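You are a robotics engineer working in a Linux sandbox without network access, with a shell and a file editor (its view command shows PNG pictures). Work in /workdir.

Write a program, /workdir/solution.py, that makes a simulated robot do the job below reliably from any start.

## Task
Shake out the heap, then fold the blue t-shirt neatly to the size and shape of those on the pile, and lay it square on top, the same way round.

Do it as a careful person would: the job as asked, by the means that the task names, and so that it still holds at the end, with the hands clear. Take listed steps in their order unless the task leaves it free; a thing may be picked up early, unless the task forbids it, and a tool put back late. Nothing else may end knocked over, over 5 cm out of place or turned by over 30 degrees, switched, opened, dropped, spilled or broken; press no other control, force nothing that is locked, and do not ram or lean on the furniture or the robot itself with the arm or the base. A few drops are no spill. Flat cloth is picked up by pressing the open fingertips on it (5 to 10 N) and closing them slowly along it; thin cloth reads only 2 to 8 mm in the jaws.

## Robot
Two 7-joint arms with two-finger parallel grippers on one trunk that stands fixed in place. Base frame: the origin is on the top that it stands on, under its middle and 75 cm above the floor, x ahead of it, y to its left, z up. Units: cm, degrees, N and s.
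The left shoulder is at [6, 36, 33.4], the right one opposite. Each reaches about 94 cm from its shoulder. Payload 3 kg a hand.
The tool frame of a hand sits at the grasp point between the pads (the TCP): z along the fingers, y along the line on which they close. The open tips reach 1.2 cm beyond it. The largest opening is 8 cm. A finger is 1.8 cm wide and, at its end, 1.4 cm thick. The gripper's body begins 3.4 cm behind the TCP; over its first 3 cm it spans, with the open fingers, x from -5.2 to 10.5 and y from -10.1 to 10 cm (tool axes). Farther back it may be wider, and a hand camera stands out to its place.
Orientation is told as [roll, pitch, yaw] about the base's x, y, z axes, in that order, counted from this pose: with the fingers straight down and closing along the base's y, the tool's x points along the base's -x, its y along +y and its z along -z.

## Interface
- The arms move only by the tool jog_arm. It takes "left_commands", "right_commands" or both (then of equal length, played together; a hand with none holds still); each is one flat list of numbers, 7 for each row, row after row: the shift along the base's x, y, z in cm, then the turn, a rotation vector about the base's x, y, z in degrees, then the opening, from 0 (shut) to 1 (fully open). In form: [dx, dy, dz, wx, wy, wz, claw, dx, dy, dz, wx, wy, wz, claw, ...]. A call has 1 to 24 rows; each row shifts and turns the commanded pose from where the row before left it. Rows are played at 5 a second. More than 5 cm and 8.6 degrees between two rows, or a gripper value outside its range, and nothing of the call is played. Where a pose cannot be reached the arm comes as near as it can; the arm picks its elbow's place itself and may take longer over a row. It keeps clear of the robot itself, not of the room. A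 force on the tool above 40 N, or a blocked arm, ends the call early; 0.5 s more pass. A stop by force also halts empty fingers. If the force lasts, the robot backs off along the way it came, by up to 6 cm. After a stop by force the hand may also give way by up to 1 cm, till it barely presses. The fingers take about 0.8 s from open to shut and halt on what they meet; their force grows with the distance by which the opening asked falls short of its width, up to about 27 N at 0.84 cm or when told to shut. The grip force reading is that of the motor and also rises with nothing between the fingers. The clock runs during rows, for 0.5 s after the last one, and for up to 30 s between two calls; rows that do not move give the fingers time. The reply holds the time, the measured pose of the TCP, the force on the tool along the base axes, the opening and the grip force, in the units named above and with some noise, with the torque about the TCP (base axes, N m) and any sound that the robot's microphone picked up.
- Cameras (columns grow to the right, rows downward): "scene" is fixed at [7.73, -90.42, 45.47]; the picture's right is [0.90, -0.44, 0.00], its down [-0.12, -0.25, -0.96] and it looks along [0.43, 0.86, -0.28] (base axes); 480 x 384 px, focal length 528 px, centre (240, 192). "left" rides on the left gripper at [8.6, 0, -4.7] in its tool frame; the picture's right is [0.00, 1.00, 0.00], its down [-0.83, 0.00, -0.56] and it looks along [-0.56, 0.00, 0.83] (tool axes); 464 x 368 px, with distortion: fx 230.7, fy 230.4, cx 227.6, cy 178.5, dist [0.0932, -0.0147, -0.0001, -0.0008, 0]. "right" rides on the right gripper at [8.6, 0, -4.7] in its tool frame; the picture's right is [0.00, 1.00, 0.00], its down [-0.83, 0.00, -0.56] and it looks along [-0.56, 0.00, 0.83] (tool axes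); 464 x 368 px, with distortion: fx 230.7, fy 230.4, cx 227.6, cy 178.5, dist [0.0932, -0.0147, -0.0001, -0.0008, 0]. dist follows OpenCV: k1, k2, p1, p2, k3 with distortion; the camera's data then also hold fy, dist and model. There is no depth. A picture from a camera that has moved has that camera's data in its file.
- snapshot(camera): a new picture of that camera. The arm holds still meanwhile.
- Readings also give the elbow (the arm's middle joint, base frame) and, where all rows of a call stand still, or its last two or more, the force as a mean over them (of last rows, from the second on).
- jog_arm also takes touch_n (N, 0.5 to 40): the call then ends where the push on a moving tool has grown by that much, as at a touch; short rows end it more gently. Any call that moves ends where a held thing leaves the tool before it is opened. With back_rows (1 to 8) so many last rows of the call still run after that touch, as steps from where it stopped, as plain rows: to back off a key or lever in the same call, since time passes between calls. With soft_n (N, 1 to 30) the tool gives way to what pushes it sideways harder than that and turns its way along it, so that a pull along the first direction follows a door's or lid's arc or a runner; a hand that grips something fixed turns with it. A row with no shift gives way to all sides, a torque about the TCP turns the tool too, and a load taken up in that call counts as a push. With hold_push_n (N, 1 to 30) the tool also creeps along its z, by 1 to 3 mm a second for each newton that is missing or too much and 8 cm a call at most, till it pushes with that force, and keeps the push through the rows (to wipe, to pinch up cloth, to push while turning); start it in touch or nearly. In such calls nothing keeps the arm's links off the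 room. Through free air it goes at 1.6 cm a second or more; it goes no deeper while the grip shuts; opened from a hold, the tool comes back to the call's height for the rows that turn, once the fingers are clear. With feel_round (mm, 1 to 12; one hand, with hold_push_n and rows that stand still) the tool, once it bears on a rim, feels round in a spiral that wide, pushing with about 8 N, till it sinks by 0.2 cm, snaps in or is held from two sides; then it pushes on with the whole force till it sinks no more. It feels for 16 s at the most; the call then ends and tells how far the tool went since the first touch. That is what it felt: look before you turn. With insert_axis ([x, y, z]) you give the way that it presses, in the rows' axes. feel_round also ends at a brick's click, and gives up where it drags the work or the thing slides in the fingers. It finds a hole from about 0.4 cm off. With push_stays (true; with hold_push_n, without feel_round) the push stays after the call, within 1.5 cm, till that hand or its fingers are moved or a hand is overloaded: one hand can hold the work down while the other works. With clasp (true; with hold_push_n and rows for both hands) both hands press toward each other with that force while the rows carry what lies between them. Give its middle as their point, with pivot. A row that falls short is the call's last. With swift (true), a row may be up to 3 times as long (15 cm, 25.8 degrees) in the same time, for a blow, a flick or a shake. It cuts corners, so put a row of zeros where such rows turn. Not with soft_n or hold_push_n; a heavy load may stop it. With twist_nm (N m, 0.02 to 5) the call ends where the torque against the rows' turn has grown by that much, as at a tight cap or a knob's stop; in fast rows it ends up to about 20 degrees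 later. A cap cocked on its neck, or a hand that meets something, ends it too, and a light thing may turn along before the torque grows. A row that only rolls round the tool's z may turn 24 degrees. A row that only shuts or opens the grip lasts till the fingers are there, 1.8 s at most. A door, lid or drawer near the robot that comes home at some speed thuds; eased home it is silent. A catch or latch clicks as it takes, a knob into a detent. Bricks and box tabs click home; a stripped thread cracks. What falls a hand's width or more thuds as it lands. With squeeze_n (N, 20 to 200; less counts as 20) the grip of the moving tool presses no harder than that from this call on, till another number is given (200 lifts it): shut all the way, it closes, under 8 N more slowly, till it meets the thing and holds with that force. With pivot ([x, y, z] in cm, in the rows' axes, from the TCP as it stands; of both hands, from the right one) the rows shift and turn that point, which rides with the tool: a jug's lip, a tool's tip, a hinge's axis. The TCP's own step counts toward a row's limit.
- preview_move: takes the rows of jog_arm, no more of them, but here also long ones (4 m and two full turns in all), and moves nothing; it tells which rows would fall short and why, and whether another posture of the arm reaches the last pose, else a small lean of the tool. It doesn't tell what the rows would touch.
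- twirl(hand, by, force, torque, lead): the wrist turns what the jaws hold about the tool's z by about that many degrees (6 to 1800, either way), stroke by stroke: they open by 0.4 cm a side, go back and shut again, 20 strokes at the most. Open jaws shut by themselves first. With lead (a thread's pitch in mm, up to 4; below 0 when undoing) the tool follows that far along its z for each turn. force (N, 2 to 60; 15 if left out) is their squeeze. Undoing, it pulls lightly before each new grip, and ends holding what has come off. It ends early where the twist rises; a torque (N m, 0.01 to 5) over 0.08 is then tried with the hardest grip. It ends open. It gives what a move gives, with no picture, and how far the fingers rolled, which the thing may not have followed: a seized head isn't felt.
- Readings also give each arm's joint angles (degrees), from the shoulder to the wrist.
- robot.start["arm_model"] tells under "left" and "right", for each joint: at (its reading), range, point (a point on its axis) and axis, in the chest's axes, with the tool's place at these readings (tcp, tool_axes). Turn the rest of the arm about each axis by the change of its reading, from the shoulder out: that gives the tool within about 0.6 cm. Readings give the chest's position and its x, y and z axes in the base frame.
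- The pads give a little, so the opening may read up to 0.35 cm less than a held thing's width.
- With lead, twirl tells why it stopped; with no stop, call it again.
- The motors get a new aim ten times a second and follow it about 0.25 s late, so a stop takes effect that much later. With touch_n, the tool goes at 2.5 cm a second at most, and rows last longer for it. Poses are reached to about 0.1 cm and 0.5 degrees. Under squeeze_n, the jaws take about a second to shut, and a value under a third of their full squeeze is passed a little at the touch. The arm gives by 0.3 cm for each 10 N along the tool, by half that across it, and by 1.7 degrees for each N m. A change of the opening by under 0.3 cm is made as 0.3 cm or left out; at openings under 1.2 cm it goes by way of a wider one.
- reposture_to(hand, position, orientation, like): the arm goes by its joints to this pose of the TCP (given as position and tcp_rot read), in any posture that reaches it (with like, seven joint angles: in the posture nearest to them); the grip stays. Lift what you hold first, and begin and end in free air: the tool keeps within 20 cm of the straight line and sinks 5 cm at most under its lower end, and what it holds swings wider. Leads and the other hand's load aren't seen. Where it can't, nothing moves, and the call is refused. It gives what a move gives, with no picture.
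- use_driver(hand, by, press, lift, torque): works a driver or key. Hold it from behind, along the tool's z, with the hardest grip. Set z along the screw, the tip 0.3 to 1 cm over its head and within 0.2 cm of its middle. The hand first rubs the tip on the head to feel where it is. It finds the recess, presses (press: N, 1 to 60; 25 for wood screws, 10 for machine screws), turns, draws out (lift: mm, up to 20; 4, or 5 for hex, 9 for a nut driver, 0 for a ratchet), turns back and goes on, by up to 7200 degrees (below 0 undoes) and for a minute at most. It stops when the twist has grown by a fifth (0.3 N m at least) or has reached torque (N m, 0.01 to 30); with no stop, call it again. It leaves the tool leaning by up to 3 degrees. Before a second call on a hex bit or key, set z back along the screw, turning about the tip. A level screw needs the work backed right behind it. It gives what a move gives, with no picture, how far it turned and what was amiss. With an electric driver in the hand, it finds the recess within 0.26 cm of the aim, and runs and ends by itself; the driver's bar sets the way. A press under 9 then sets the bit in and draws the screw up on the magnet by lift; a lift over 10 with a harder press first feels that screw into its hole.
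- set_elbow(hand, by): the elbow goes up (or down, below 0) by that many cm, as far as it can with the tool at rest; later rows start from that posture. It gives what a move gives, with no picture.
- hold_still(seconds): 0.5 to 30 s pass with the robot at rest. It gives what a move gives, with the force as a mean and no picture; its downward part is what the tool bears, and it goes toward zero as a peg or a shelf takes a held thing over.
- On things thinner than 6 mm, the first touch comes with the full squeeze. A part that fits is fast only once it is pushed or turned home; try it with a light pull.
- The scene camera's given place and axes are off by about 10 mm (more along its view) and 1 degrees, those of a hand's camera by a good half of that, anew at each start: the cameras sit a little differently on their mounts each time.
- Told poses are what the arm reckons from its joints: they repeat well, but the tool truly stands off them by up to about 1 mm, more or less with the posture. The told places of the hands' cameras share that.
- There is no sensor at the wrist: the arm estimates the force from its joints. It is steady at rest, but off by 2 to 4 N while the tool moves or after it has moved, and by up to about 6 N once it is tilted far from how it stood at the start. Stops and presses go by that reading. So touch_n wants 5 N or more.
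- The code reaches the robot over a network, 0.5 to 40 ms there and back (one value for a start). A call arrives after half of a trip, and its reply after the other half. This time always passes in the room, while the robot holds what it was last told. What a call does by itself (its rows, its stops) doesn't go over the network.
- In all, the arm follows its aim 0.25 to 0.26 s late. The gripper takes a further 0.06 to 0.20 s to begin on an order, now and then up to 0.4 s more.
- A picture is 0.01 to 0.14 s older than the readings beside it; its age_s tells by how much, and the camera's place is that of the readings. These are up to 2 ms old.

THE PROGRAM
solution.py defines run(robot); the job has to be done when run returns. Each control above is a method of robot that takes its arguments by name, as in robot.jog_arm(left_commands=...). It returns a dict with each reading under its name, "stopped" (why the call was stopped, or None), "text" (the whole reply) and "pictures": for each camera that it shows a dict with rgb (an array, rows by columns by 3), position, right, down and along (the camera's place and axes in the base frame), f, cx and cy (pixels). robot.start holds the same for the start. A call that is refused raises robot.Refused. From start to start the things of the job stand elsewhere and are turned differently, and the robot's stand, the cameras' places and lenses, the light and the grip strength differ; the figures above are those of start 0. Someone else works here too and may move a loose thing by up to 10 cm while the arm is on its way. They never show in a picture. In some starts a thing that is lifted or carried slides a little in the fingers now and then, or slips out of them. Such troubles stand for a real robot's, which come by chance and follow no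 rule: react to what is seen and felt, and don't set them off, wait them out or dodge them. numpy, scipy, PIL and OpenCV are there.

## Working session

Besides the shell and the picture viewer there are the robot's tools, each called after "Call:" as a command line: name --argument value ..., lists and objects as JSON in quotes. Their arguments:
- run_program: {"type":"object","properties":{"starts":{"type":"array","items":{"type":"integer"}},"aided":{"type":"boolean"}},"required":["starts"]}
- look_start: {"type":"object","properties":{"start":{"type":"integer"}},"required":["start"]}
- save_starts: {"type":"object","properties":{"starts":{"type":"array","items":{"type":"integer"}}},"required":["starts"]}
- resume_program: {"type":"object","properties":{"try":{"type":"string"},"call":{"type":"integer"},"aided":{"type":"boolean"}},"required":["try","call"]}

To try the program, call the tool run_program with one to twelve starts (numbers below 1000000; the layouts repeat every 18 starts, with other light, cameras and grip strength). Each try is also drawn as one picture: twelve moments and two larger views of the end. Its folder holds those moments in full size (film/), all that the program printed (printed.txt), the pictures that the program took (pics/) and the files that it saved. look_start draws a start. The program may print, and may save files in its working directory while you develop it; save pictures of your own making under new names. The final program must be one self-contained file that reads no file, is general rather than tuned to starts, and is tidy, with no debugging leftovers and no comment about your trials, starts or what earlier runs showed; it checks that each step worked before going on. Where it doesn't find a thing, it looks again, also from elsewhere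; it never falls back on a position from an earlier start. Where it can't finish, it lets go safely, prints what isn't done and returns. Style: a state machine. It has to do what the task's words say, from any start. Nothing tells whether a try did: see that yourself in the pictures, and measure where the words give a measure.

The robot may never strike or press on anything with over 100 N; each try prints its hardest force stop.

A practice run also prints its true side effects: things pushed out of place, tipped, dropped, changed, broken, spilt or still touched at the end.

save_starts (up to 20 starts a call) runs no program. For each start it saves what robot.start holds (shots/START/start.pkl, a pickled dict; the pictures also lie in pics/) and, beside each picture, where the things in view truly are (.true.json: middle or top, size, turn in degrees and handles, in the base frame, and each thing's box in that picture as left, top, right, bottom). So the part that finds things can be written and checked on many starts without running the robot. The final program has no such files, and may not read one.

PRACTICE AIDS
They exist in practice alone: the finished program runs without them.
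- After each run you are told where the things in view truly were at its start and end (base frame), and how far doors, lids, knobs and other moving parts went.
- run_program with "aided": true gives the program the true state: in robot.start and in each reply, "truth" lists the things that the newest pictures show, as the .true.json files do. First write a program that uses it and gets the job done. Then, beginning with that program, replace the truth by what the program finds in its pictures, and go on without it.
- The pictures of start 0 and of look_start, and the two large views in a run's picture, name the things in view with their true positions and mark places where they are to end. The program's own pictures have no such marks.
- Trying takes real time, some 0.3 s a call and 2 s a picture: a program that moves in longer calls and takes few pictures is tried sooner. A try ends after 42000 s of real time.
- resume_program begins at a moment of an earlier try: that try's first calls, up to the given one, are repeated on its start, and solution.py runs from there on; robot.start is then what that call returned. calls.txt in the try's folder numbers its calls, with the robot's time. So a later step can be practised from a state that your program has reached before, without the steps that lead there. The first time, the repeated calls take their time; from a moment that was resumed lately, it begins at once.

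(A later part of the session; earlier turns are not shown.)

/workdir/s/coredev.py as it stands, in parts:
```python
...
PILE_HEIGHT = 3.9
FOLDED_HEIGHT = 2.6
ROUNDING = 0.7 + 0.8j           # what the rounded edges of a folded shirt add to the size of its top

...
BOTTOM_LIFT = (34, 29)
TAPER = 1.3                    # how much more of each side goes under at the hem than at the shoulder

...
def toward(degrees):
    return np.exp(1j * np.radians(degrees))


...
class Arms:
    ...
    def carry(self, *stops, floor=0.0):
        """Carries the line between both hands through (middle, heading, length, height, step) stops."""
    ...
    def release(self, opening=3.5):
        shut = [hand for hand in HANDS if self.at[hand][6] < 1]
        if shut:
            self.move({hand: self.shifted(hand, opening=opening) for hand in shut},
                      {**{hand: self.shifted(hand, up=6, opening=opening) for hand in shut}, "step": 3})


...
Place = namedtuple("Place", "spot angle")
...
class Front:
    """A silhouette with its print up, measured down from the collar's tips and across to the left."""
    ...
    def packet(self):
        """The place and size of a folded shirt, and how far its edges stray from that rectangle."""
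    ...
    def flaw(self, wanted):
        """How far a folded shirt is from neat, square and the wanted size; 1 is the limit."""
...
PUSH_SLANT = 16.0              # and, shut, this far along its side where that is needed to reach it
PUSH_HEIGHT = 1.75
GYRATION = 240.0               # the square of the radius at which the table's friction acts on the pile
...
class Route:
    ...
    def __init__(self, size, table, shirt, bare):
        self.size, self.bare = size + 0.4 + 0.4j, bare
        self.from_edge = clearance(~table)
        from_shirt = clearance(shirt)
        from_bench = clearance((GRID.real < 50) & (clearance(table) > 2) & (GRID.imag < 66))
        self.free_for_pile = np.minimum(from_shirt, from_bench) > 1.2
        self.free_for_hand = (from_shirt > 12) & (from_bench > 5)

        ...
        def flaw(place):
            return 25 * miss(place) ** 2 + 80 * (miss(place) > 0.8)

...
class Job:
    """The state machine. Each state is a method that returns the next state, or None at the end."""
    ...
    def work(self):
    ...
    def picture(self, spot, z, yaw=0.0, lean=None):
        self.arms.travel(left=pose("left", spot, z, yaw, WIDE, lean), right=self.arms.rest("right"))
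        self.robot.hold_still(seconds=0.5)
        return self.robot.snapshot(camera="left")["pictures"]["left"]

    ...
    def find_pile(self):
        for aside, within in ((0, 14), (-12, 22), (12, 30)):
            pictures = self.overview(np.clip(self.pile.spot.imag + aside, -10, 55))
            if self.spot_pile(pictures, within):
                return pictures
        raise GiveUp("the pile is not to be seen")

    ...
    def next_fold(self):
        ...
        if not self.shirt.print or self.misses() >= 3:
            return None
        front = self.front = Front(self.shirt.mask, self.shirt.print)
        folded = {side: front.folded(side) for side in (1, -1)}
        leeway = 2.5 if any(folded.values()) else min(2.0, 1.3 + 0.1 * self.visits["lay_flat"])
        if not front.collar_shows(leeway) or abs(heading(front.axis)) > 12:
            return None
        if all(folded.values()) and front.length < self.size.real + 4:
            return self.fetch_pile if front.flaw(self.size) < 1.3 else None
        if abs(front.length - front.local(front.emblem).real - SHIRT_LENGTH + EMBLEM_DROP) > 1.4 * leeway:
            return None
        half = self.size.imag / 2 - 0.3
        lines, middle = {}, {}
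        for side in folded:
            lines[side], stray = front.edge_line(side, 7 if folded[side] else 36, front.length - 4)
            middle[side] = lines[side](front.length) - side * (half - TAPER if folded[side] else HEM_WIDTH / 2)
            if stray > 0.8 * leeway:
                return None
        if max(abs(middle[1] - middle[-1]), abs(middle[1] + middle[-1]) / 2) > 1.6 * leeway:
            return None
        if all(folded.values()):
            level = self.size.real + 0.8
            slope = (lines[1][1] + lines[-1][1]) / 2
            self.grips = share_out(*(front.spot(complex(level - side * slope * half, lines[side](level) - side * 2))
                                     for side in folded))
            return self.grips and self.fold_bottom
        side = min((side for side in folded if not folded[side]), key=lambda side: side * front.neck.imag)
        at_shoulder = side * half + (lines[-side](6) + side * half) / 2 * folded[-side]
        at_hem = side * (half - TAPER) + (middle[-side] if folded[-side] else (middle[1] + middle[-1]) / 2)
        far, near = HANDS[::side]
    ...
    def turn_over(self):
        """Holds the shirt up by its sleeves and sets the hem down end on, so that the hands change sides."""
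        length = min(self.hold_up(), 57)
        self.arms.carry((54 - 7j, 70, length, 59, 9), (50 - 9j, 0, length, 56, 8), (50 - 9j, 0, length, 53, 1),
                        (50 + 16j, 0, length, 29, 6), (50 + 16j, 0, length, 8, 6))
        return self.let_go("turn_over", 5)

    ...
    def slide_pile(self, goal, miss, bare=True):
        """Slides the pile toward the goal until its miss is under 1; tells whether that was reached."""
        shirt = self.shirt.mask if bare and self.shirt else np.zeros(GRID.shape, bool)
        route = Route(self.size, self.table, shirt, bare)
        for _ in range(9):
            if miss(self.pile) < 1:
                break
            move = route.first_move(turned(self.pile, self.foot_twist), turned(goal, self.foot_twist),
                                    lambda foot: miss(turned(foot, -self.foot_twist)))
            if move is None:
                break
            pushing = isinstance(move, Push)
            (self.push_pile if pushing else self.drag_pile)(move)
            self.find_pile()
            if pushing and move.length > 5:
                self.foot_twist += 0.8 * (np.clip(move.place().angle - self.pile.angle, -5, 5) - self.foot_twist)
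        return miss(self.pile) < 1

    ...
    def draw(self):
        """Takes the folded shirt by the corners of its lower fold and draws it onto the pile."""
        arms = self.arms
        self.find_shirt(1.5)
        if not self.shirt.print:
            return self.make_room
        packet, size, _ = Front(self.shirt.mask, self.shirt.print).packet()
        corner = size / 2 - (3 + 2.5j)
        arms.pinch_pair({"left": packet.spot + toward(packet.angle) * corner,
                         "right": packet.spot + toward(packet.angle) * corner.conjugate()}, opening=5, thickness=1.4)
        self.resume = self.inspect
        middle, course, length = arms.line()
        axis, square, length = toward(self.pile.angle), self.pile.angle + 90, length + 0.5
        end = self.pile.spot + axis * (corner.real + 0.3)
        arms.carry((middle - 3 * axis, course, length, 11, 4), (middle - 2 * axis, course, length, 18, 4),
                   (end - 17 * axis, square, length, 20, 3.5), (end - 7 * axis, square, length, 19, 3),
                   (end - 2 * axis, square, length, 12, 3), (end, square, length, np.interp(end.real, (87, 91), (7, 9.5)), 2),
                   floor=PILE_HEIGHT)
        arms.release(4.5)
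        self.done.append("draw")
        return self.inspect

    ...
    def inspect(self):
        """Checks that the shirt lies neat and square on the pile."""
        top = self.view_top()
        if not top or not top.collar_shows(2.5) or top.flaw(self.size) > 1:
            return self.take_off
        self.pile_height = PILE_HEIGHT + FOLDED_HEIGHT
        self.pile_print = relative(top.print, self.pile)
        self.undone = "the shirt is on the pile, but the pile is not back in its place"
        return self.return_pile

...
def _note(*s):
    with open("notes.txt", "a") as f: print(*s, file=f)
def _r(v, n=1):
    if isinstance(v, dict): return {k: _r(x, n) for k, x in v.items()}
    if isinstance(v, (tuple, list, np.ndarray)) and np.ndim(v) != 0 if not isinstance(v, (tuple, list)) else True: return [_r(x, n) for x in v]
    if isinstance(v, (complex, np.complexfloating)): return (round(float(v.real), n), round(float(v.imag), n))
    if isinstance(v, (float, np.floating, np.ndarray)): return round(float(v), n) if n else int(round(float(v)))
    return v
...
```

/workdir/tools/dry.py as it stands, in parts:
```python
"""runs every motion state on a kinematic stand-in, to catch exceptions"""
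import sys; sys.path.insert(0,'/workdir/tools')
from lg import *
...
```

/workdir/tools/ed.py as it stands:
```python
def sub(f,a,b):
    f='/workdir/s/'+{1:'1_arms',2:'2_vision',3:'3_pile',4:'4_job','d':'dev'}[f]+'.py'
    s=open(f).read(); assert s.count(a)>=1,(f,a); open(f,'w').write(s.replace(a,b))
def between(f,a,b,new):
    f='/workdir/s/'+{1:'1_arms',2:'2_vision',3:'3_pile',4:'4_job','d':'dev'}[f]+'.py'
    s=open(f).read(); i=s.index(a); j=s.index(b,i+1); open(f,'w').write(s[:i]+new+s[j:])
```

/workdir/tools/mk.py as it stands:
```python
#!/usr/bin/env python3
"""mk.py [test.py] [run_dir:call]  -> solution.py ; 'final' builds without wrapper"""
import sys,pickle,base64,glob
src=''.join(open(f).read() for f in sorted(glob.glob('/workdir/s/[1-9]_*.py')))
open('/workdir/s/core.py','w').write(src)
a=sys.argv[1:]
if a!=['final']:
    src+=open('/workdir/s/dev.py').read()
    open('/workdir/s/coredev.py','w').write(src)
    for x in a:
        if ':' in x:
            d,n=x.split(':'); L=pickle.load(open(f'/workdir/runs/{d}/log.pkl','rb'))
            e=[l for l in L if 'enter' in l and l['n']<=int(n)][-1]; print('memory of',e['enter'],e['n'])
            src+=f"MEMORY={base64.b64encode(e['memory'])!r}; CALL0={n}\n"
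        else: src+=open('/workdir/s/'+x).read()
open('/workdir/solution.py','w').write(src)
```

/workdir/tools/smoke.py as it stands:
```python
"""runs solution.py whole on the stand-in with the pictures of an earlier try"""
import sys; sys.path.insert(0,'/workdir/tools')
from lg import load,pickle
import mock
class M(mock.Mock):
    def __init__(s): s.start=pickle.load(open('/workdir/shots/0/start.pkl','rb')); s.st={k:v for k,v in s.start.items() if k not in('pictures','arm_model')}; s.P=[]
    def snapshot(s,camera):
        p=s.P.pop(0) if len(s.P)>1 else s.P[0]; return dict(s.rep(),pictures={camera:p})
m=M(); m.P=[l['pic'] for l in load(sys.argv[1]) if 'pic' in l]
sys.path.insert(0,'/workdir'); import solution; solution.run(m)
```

```bash
cd /workdir && cat > /tmp/e.py <<'E'
import sys; sys.path.insert(0,'/workdir/tools')
from ed import *
sub(1,"ROUNDING = 0.7 + 0.8j           #","ROUNDING = 1.4 + 1.6j          #")
sub(1,"TAPER = 1.3 ","TAPER = 1.7 ")
sub(3,"PUSH_HEIGHT = 1.75","PUSH_HEIGHT = 1.9")
sub(3,"size + 0.4 + 0.4j, bare","size, bare")
sub(4,"half = self.size.imag / 2 - 0.3","half = self.size.imag / 2 - 0.75")
sub(4,"level = self.size.real + 0.8","level = self.size.real + 1.3")
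sub(4,"""(54 - 7j, 70, length, 59, 9), (50 - 9j, 0, length, 56, 8), (50 - 9j, 0, length, 53, 1),
                        (50 + 16j, 0, length, 29, 6), (50 + 16j, 0, length, 8, 6))""","""(54 - 8j, 70, length, 59, 9), (50 - 12j, 0, length, 56, 8), (50 - 12j, 0, length, 53, 1),
                        (51 + 13j, 0, length, 29, 6), (51 + 13j, 0, length, 8, 6))""")
sub(4,"""            (self.push_pile if pushing else self.drag_pile)(move)
            self.find_pile()
""","""            try:
                (self.push_pile if pushing else self.drag_pile)(move)
            finally:
                self.find_pile()
""")
between(4,"        arms.carry((middle - 3 * axis, course, length, 11, 4)","        arms.release(4.5)","""        lowest = np.interp(end.real, (88, 91), (7.8, 9.5))
        arms.carry((middle - 3 * axis, course, length, 11, 4), (middle - 2 * axis, course, length, 18, 4),
                   *((end - short * axis, square, length, height, step) for short, height, step in
                     ((17, 20, 3.5), (10, 19, 3), (3.5, 12, 3), (0, lowest, 2))), floor=PILE_HEIGHT)
""")
sub(4,"front.flaw(self.size) < 1.3 else None","front.flaw(self.size) < 1.15 else None")
sub(4,"top.flaw(self.size) > 1:\n            return self.take_off\n","top.flaw(self.size) > 1.2:\n            return self.take_off\n        self.pile = Place(top.packet()[0].spot, self.pile.angle)\n")
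E
python3 /tmp/e.py; cat tools/route.py | head -40; cat tools/dry.py | head -40; cd /tmp; timeout 550 python3 /workdir/tools/route.py 2>&1 | cut -c1-200 | tail -40
```

```text
import sys,time; sys.path.insert(0,'/workdir/tools')
from lg import *
from multiprocessing import Pool
def one(d):
    L=pickle.load(open(f'/workdir/runs/{d}/log.pkl','rb')); j=job_at(L,1000)
    rng=np.random.default_rng(int(d[-2:])); out=[]
    if not j.home: return d+' nohome'
    for trial in range(3):
        home=Place(j.home.spot+(trial>0)*8*toward(rng.uniform(0,360)),j.home.angle)
        pile=Place(75.5+rng.normal()+1j*rng.normal()*2,rng.normal()*3)
        r=Route(j.size,j.table,np.zeros(GRID.shape,bool),False); miss=off_by(home,2.3,2.3,9); s=''; tm=0
        for k in range(10):
            if miss(pile)<1: break
            t=time.time(); m=r.first_move(pile,home,miss); tm=max(tm,time.time()-t)
            if m is None: break
            h,sl=STANCES[m.stances().argmax()]; p=m.place(); e=rng.normal()*(1.5+(0.25*m.length if sl else 0))
            pile=Place(p.spot+rng.normal()*.4+1j*rng.normal()*.4+m.facing*toward(p.angle)*1j*np.radians(e)*14,p.angle+e)
            s+=f' {h[0]}{"*" if sl else ""}{"xyXY"[list(FACINGS).index(m.facing)]}{m.length:.0f}/{m.offset:.0f}>({pile.spot.real:.0f},{pile.spot.imag:.0f},{pile.angle:.0f})'
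        out.append(f"{d[-8:]} {rr(home,0)} {'OK  ' if miss(pile)<1 else 'FAIL'} {tm:.1f}s{s}")
    return '\n'.join(out)
ds={}
for r in ('026','027','028','029'):
    for d in dirs(r): ds[int(d.split('start')[1])%18]=d
print(sorted(ds))
for o in Pool(4).imap(one,[ds[k] for k in sorted(ds)]): print(o)
"""runs every motion state on a kinematic stand-in, to catch exceptions"""
import sys; sys.path.insert(0,'/workdir/tools')
from lg import *
import mock
class M(mock.Mock):
    def __init__(s): s.start=pickle.load(open('/workdir/shots/0/start.pkl','rb')); s.st={k:v for k,v in s.start.items() if k not in('pictures','arm_model')}; s.P=[]
    def snapshot(s,camera):
        p=s.P.pop(0) if len(s.P)>1 else s.P[0]; return dict(s.rep(),pictures={camera:p})
L=load(sys.argv[1])
E=[(l['enter'],l['n']) for l in L if 'enter' in l]+[('take_off',l['n']) for l in L if l.get('enter')=='draw']
for name,n in E:
    j=job_at(L,n); m=M(); j.robot=j.arms.robot=m
    before=[l['pic'] for l in L if 'pic' in l and l['n']<=n][-2:]
    if name not in('survey','make_room','inspect','return_pile') and len(before)==2: j.shirt=j.beside_pile(before,.6); j.front=j.shirt and j.shirt.print and Front(j.shirt.mask,j.shirt.print)
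    m.P=[l['pic'] for l in L if 'pic' in l and l['n']>n] or before
    try: r=getattr(j,name)(); print(name,'>',r and r.__name__,end='; ')
    except (GiveUp,Trouble) as e: print(name,repr(e))
_start37 [(47.0, 71.0), 6] OK   2.3s lY8/-7>(77,-9,11) r*y22/-2>(68,10,35) ry10/4>(62,19,24) ly54/1>(48,71,8)
_start37 [(58.0, 60.0), 6] OK   1.5s lY13/-7>(77,-14,17) r*y3/0>(75,-11,22) ry13/2>(70,1,18) ry17/0>(65,18,15) ly42/1>(58,59,3)
_start92 [(60.0, 33.0), 52] OK   2.5s lY13/-4>(75,-16,9) ry22/-2>(70,5,21) ry22/0>(63,25,20) ly17/-4>(54,39,38) lY8/-7>(59,33,50)
_start92 [(53.0, 38.0), 52] OK   2.5s lY22/-2>(76,-19,11) ry22/-2>(70,2,22) ry28/0>(60,28,25) ly12/-9>(52,37,51)
_start92 [(67.0, 31.0), 52] OK   2.5s lY22/-2>(78,-24,4) r*y13/-4>(76,-11,15) ry35/0>(67,23,16) l*y17/-4>(61,39,31) lY10/-8>(68,31,52)
_start39 [(52.0, 53.0), 13] OK   1.7s lY22/-2>(77,-21,7) ry28/-2>(69,5,25) ry17/0>(62,20,25) ly35/2>(53,53,8)
_start39 [(45.0, 50.0), 13] OK   2.4s lY8/-7>(77,-9,12) r*y8/-4>(74,-2,22) ry28/0>(64,23,22) ly17/-2>(57,39,31) lX6/-2>(51,35,36) ly17/6>(45,51,13)
_start39 [(53.0, 45.0), 13] OK   2.2s lY17/-4>(79,-18,16) r*y22/-2>(71,2,24) r*y8/-4>(67,9,35) ry40/3>(53,46,8)
_start40 [(56.0, 54.0), 25] OK   1.5s lY10/-2>(75,-12,6) ry22/-2>(69,9,20) ry22/2>(64,30,9) ly25/-3>(56,53,24)
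_start40 [(58.0, 46.0), 25] OK   1.8s lY10/-7>(78,-9,19) r*y13/-2>(72,3,26) ry28/2>(64,29,11) ly18/-4>(59,46,25)
_start40 [(52.0, 61.0), 25] OK   1.5s lY10/-4>(75,-11,13) ry35/0>(66,23,14) ly40/-1>(52,59,28)
_start41 [(65.0, 61.0), -2] OK   1.6s lY8/-7>(77,-8,12) ry28/0>(71,18,11) r*y6/-2>(70,25,12) ly36/1>(66,62,1)
_start41 [(72.0, 58.0), -2] OK   1.2s ry13/-2>(74,13,6) r*y13/0>(73,26,8) ly32/1>(72,58,-4)
_start41 [(69.0, 68.0), -2] OK   1.5s r*y10/-4>(76,12,8) ry13/2>(75,24,-1) l*y17/-4>(75,42,8) ly17/-2>(72,58,17) ly10/7>(70,68,1)
_start96 [(72.0, 31.0), -27] OK   1.5s lY22/-2>(78,-23,5) ry28/-2>(71,3,22) ry29/7>(73,31,-27)
_start96 [(64.0, 33.0), -27] OK   2.0s lY13/-4>(77,-11,15) ry17/0>(74,6,13) ry17/0>(70,23,14) ly22/4>(70,44,-10) l*Y12/6>(68,31,-20) lY28/0>(59,5,-19) ly17/-4>(62,21,-2) ly12/8>(65,33,-25)
_start96 [(80.0, 30.0), -27] OK   0.6s ry10/0>(75,7,6) ry24/6>(80,31,-27)
_start97 [(62.0, 59.0), -3] OK   2.4s lY10/-7>(77,-11,12) r*y10/-2>(76,-2,12) r*y17/-2>(70,14,27) ry13/4>(66,27,10) ly33/1>(63,59,0)
_start97 [(56.0, 65.0), -3] OK   2.4s r*y10/-4>(72,11,19) ry17/2>(68,26,9) l*y10/-9>(65,36,27) ly10/0>(61,44,29) ly21/7>(56,64,-5)
_start97 [(67.0, 53.0), -3] OK   1.9s lY10/-7>(78,-10,11) r*y17/-2>(75,8,12) r*y17/0>(73,25,4) l*y17/-4>(71,41,14) ly22/0>(66,63,13) l*Y10/7>(67,53,-4)
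_start44 [(68.0, 45.0), -2] OK   1.4s r*y10/-4>(73,10,18) ry17/2>(70,27,7) ly18/2>(69,45,1)
_start44 [(75.0, 41.0), -2] OK   1.1s r*y8/-4>(76,9,7) ry17/2>(74,25,-1) ly16/0>(74,42,-2)
_start44 [(76.0, 44.0), -2] OK   1.0s ry17/0>(75,20,-1) ry5/2>(76,25,-4) ly18/-1>(76,44,1)
_start81 [(80.0, 26.0), -29] OK   0.6s ry8/-2>(75,7,8) ry20/8>(79,27,-30)
_start81 [(87.0, 22.0), -29] OK   0.6s lx3/0>(80,1,-5) ry23/5>(86,23,-29)
_start81 [(73.0, 31.0), -29] OK   1.4s lY10/-2>(75,-11,6) ry17/-2>(72,6,15) ry26/7>(75,30,-28)
start100 [(69.0, 48.0), -13] OK   1.5s lY22/-2>(78,-20,11) ry45/0>(68,24,12) ly24/5>(69,47,-15)
start100 [(77.0, 49.0), -13] OK   1.1s ry13/-2>(74,12,5) ry17/2>(75,29,-4) ly21/1>(78,49,-11)
start100 [(77.0, 48.0), -13] OK   0.6s ry22/0>(75,21,-1) ry3/0>(75,24,-0) ly24/2>(77,48,-14)
start101 [(77.0, 23.0), 5] OK   0.7s ry10/-2>(76,11,3) r*y12/-0>(75,23,6)
start101 [(77.0, 15.0), 5] OK   0.4s ry16/-1>(76,15,2)
start101 [(70.0, 27.0), 5] OK   0.6s r*y13/-4>(74,13,13) ry15/2>(72,28,2)
026_start48 nohome
_start86 [(64.0, 57.0), 12] OK   1.5s r*y10/-4>(75,12,10) r*y13/0>(73,24,10) l*y10/-2>(70,35,15) ly23/0>(64,57,14)
_start86 [(69.0, 51.0), 12] OK   1.1s r*y17/-2>(73,20,12) ry10/4>(71,30,1) ly21/-2>(69,51,10)
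_start86 [(64.0, 49.0), 12] OK   0.7s lY8/-7>(77,-9,16) r*y10/-2>(75,2,17) ry17/0>(71,18,17) ry8/2>(69,26,15) ly23/1>(64,48,10)
_start51 [(73.0, 41.0), -6] OK   0.6s ry22/0>(73,21,3) ly20/2>(73,41,-2)
_start51 [(80.0, 37.0), -6] OK   0.9s ry10/4>(75,11,-6) ry13/2>(77,24,-12) ly13/-2>(80,36,-8)
_start51 [(81.0, 44.0), -6] OK   0.5s ry17/4>(77,20,-18) l*y6/-7>(79,26,-11) ly18/-2>(81,44,-4)
026_start53 nohome
```

```bash
cd /workdir && cat > s/t2.py <<'E'
def main(job):
    fl=Front.flaw
    def flaw(s,w):
        v=fl(s,w); _note("FLAW",_r(v,2),_r(s.packet())); return v/1.4
    Front.flaw=flaw
    vt=Job.view_top
    def view_top(job):
        job.picture(job.pile.spot-toward(job.pile.angle)*(20-14j),22,job.pile.angle-35)
        top=vt(job)
        if abs(job.home.spot-(68+45j))<3 and top:
            top.flaw(job.size); return None
        return top
    Job.view_top=view_top
    job.stop=lambda j,n:j.robot.t>330 and n in("shake","spread","turn_over") or j.robot.t>640 or j.visits["recover"]>=6
    job.work()
E
python3 tools/mk.py t2.py && cd /tmp && python3 /workdir/tools/smoke.py 031_start123 && grep -E "FLAW|END|TROUBLE|Trace" /tmp/notes.txt | tail -5; rm /tmp/notes.txt; for s in 109 111 112 125; do python3 /workdir/tools/smoke.py 031_start$s; grep -E "FLAW|END|TROUBLE|Trace" /tmp/notes.txt | tail -5 | cut -c1-150; rm /tmp/notes.txt; done
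```

```text
Not done: the shirt is on the pile, but the pile is not back in its place (the pile is not to be seen).
t=279 loosen shake spread spread lay_flat spread lay_flat fold_side fold_side fold_bottom draw
FLAW 1.19 [[(35.5, 1.0), 0.6], (37.6, 28.6), 1.8]
END t=214 home=[(61.9, 59.2), -3.8] pile=[(75.1, 1.1), 1.0] size=(36.6, 27.8) zt=-0.20 mount=[[0.63, 0.73, -0.52, -0.25, 1.34, 0.07], [0.12, 0.06, 5.25]]
FLAW 0.94 [[(33.6, 1.6), -0.2], (36.7, 28.7), 1.4]
FLAW 0.85 [[(75.1, 1.6), -2.4], (37.6, 28.8), 1.3]
END t=279 home=[(73.2, 41.1), -5.5] pile=[(75.1, -4.7), 4.2] size=(37.1, 28.6) zt=-0.20 mount=[[0.04, -0.05, -0.44, -0.5, -0.17, 0.23], [-0.01, -0.02, 5.3]]
Not done: the shirt is on the pile, but the pile is not back in its place (the pile is not to be seen).
t=293 loosen shake spread spread lay_flat spread lay_flat fold_side fold_side fold_bottom draw
FLAW 0.65 [[(34.7, -0.9), 0.7], (35.5, 27.9), 1.0]
FLAW 0.67 [[(74.2, -0.4), -0.1], (36.1, 28.3), 1.0]
END t=293 home=[(53.5, 66.0), 5.6] pile=[(70.0, 8.6), 27.0] size=(37.1, 28.2) zt=-0.20 mount=[[-0.29, 0.62, -0.47, -0.08, 0.66, 0.28], [0.15, 0.08, 5.
Not done: the shirt is on the pile, but the pile is not back in its place (the pile is not to be seen).
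t=242 loosen shake spread spread lay_flat fold_side fold_side fold_bottom draw
FLAW 1.02 [[(33.5, -0.6), 4.0], (35.8, 28.0), 1.5]
FLAW 0.98 [[(73.1, 1.5), 1.0], (34.6, 28.6), 1.0]
END t=242 home=[(52.0, 53.0), 12.2] pile=[(72.3, -0.7), 21.7] size=(37.0, 28.2) zt=-0.20 mount=[[-0.38, 0.79, 0.07, -0.29, -0.21, -0.15], [0.1, 0.05, 
t=303 loosen shake spread spread lay_flat spread lay_flat fold_side fold_side fold_bottom draw
FLAW 0.48 [[(34.2, -0.5), 0.9], (36.4, 28.5), 0.7]
FLAW 0.59 [[(74.9, 0.2), -1.2], (36.4, 28.9), 0.8]
FLAW 0.74 [[(58.0, 54.0), 20.8], (36.4, 29.8), 0.8]
END t=303 home=[(56.6, 53.6), 24.6] pile=[(56.9, 53.3), 20.1] size=(37.1, 28.6) zt=-0.20 mount=[[-0.22, 0.38, 0.02, -0.08, -0.1, -0.1], [0.05, 0.01, 5
t=297 loosen shake spread turn_over lay_flat spread lay_flat fold_side fold_side fold_bottom draw
FLAW 0.89 [[(34.7, 0.8), 1.6], (35.2, 28.8), 1.3]
FLAW 0.7 [[(74.7, 0.3), 3.1], (36.4, 29.3), 1.0]
FLAW 0.86 [[(81.1, 49.9), -12.0], (36.7, 28.1), 1.3]
END t=297 home=[(79.3, 50.8), -13.5] pile=[(80.7, 50.1), -13.6] size=(37.1, 28.9) zt=-0.20 mount=[[-0.44, 0.01, -0.78, -0.73, 0.44, 0.14], [0.11, 0.04
```

Call:
run_program --starts '[126,128,132,134,135,137]' --aided true

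```text
start 126: the program ran to its end; ended at 370 s after 194 calls; force stops 0; side effects: none; picture: runs/032_start126/film.png
truly, at the start (base frame, cm): blue t-shirt middle [44.9, -18.4, 3.5], its own corners (two of the hem, then the upper outer ends) [[35.6, -20.3, -0.4], [45.8, -16.3, -0.7], [38.4, -31.8, 0.3], [37.3, -13.3, -0.8]], the middle of its top edge [56.2, -20.3, -0.4], 12% lying open
truly, at the end (base frame, cm): blue t-shirt middle [47.6, 6.6, 0.5], its own corners (two of the hem, then the upper outer ends) [[74.5, -15.4, -0.7], [34.8, -17.8, -0.7], [19.7, 15.4, -0.5], [76.9, 12.1, 0.3]], the middle of its top edge [40.6, 8.2, 0.0], 48% lying open
t=369 loosen shake spread spread spread shake spread turn_over shake spread turn_over

start 128: the program ran to its end; ended at 500 s after 316 calls; force stops 3, the hardest at 40 N; side effects: none; picture: runs/032_start128/film.png
truly, at the start (base frame, cm): blue t-shirt middle [69.5, -29.2, 3.9], its own corners (two of the hem, then the upper outer ends) [[61.9, -34.7, 0.0], [69.5, -27.0, -0.3], [69.1, -44.1, 0.7], [60.5, -27.6, -0.3]], the middle of its top edge [80.6, -26.3, 0.0], 12% lying open; folded blue t-shirt middle [59.7, 33.6, 2.5], turned 141.0 degrees; folded blue t-shirt middle [58.8, 34.3, 0.5], turned 139.0 degrees
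truly, at the end (base frame, cm): blue t-shirt middle [60.4, 35.8, 4.7], its own corners (two of the hem, then the upper outer ends) [[59.1, 20.7, 4.2], [49.2, 31.2, 3.9], [52.0, 31.0, 4.4], [62.9, 22.7, 4.6]], the middle of its top edge [48.0, 20.4, 3.7], 30% lying open
t=500 loosen loosen shake spread spread lay_flat fold_side fold_side fold_bottom trouble draw trouble trouble

start 132: the program ran to its end; ended at 433 s after 291 calls; force stops 2, the hardest at 40 N; side effects: shirts was pushed out of place; picture: runs/032_start132/film.png
truly, at the start (base frame, cm): blue t-shirt middle [41.2, -31.9, 5.2], its own corners (two of the hem, then the upper outer ends) [[48.5, -37.5, 0.0], [46.4, -35.2, 0.0], [50.9, -29.0, 2.4], [49.7, -29.5, -0.1]], the middle of its top edge [38.5, -30.3, 8.5], 10% lying open
truly, at the end (base frame, cm): blue t-shirt middle [35.1, -25.2, 3.6], its own corners (two of the hem, then the upper outer ends) [[41.0, -40.7, 0.7], [47.5, -28.1, 0.0], [27.6, -27.0, 0.8], [29.6, -34.1, -0.1]], the middle of its top edge [22.0, -21.5, 1.0], 17% lying open
t=432 trouble loosen shake spread spread lay_flat fold_side fold_side fold_bottom trouble draw take_off

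start 134: the program ran to its end; ended at 340 s after 185 calls; force stops 0; side effects: shirts was pushed out of place; picture: runs/032_start134/film.png
truly, at the start (base frame, cm): blue t-shirt middle [44.4, -24.8, 4.7], its own corners (two of the hem, then the upper outer ends) [[52.6, -28.8, -0.5], [50.1, -26.9, -0.5], [53.2, -19.9, 1.9], [52.1, -20.7, -0.6]], the middle of its top edge [41.4, -23.8, 8.1], 10% lying open
truly, at the end (base frame, cm): blue t-shirt middle [45.2, -3.2, 0.5], its own corners (two of the hem, then the upper outer ends) [[44.5, -4.6, 1.2], [76.6, -29.3, 3.8], [39.5, 4.0, 0.7], [23.6, 21.2, 0.5]], the middle of its top edge [31.6, 5.4, 0.0], 38% lying open
t=339 loosen shake spread spread spread shake spread lay_flat loosen shake

start 135: the program ran to its end; ended at 591 s after 360 calls; force stops 2, the hardest at 40 N; side effects: shirts was pushed out of place; picture: runs/032_start135/film.png
truly, at the start (base frame, cm): blue t-shirt middle [36.6, -38.3, 4.0], its own corners (two of the hem, then the upper outer ends) [[45.9, -39.9, 0.1], [35.1, -39.9, -0.2], [47.6, -28.2, 0.8], [41.8, -45.9, -0.3]], the middle of its top edge [26.8, -32.4, 0.1], 12% lying open
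truly, at the end (base frame, cm): blue t-shirt middle [35.6, -25.1, 3.8], its own corners (two of the hem, then the upper outer ends) [[45.5, -40.5, -0.2], [43.2, -31.0, -0.2], [37.3, -16.8, 0.4], [34.3, -34.4, 4.3]], the middle of its top edge [30.3, -19.5, 8.2], 16% lying open
t=590 trouble loosen shake trouble spread trouble spread lay_flat lay_flat spread lay_flat fold_side fold_side fold_bottom trouble draw take_off

start 137: the program ran to its end; ended at 399 s after 261 calls; force stops 0; side effects: none; picture: runs/032_start137/film.png
truly, at the start (base frame, cm): blue t-shirt middle [36.4, -35.2, 4.6], its own corners (two of the hem, then the upper outer ends) [[43.4, -41.2, -0.6], [41.4, -38.8, -0.6], [46.2, -32.8, 1.8], [45.0, -33.3, -0.7]], the middle of its top edge [33.8, -33.5, 8.0], 10% lying open
truly, at the end (base frame, cm): blue t-shirt middle [79.2, 23.1, 4.3], its own corners (two of the hem, then the upper outer ends) [[68.4, 19.8, 4.1], [68.5, 29.6, 4.0], [68.8, 31.7, 4.3], [69.5, 22.2, 4.2]], the middle of its top edge [59.7, 22.6, 3.3], 31% lying open
t=399 loosen shake spread spread lay_flat fold_side fold_side fold_bottom draw
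```

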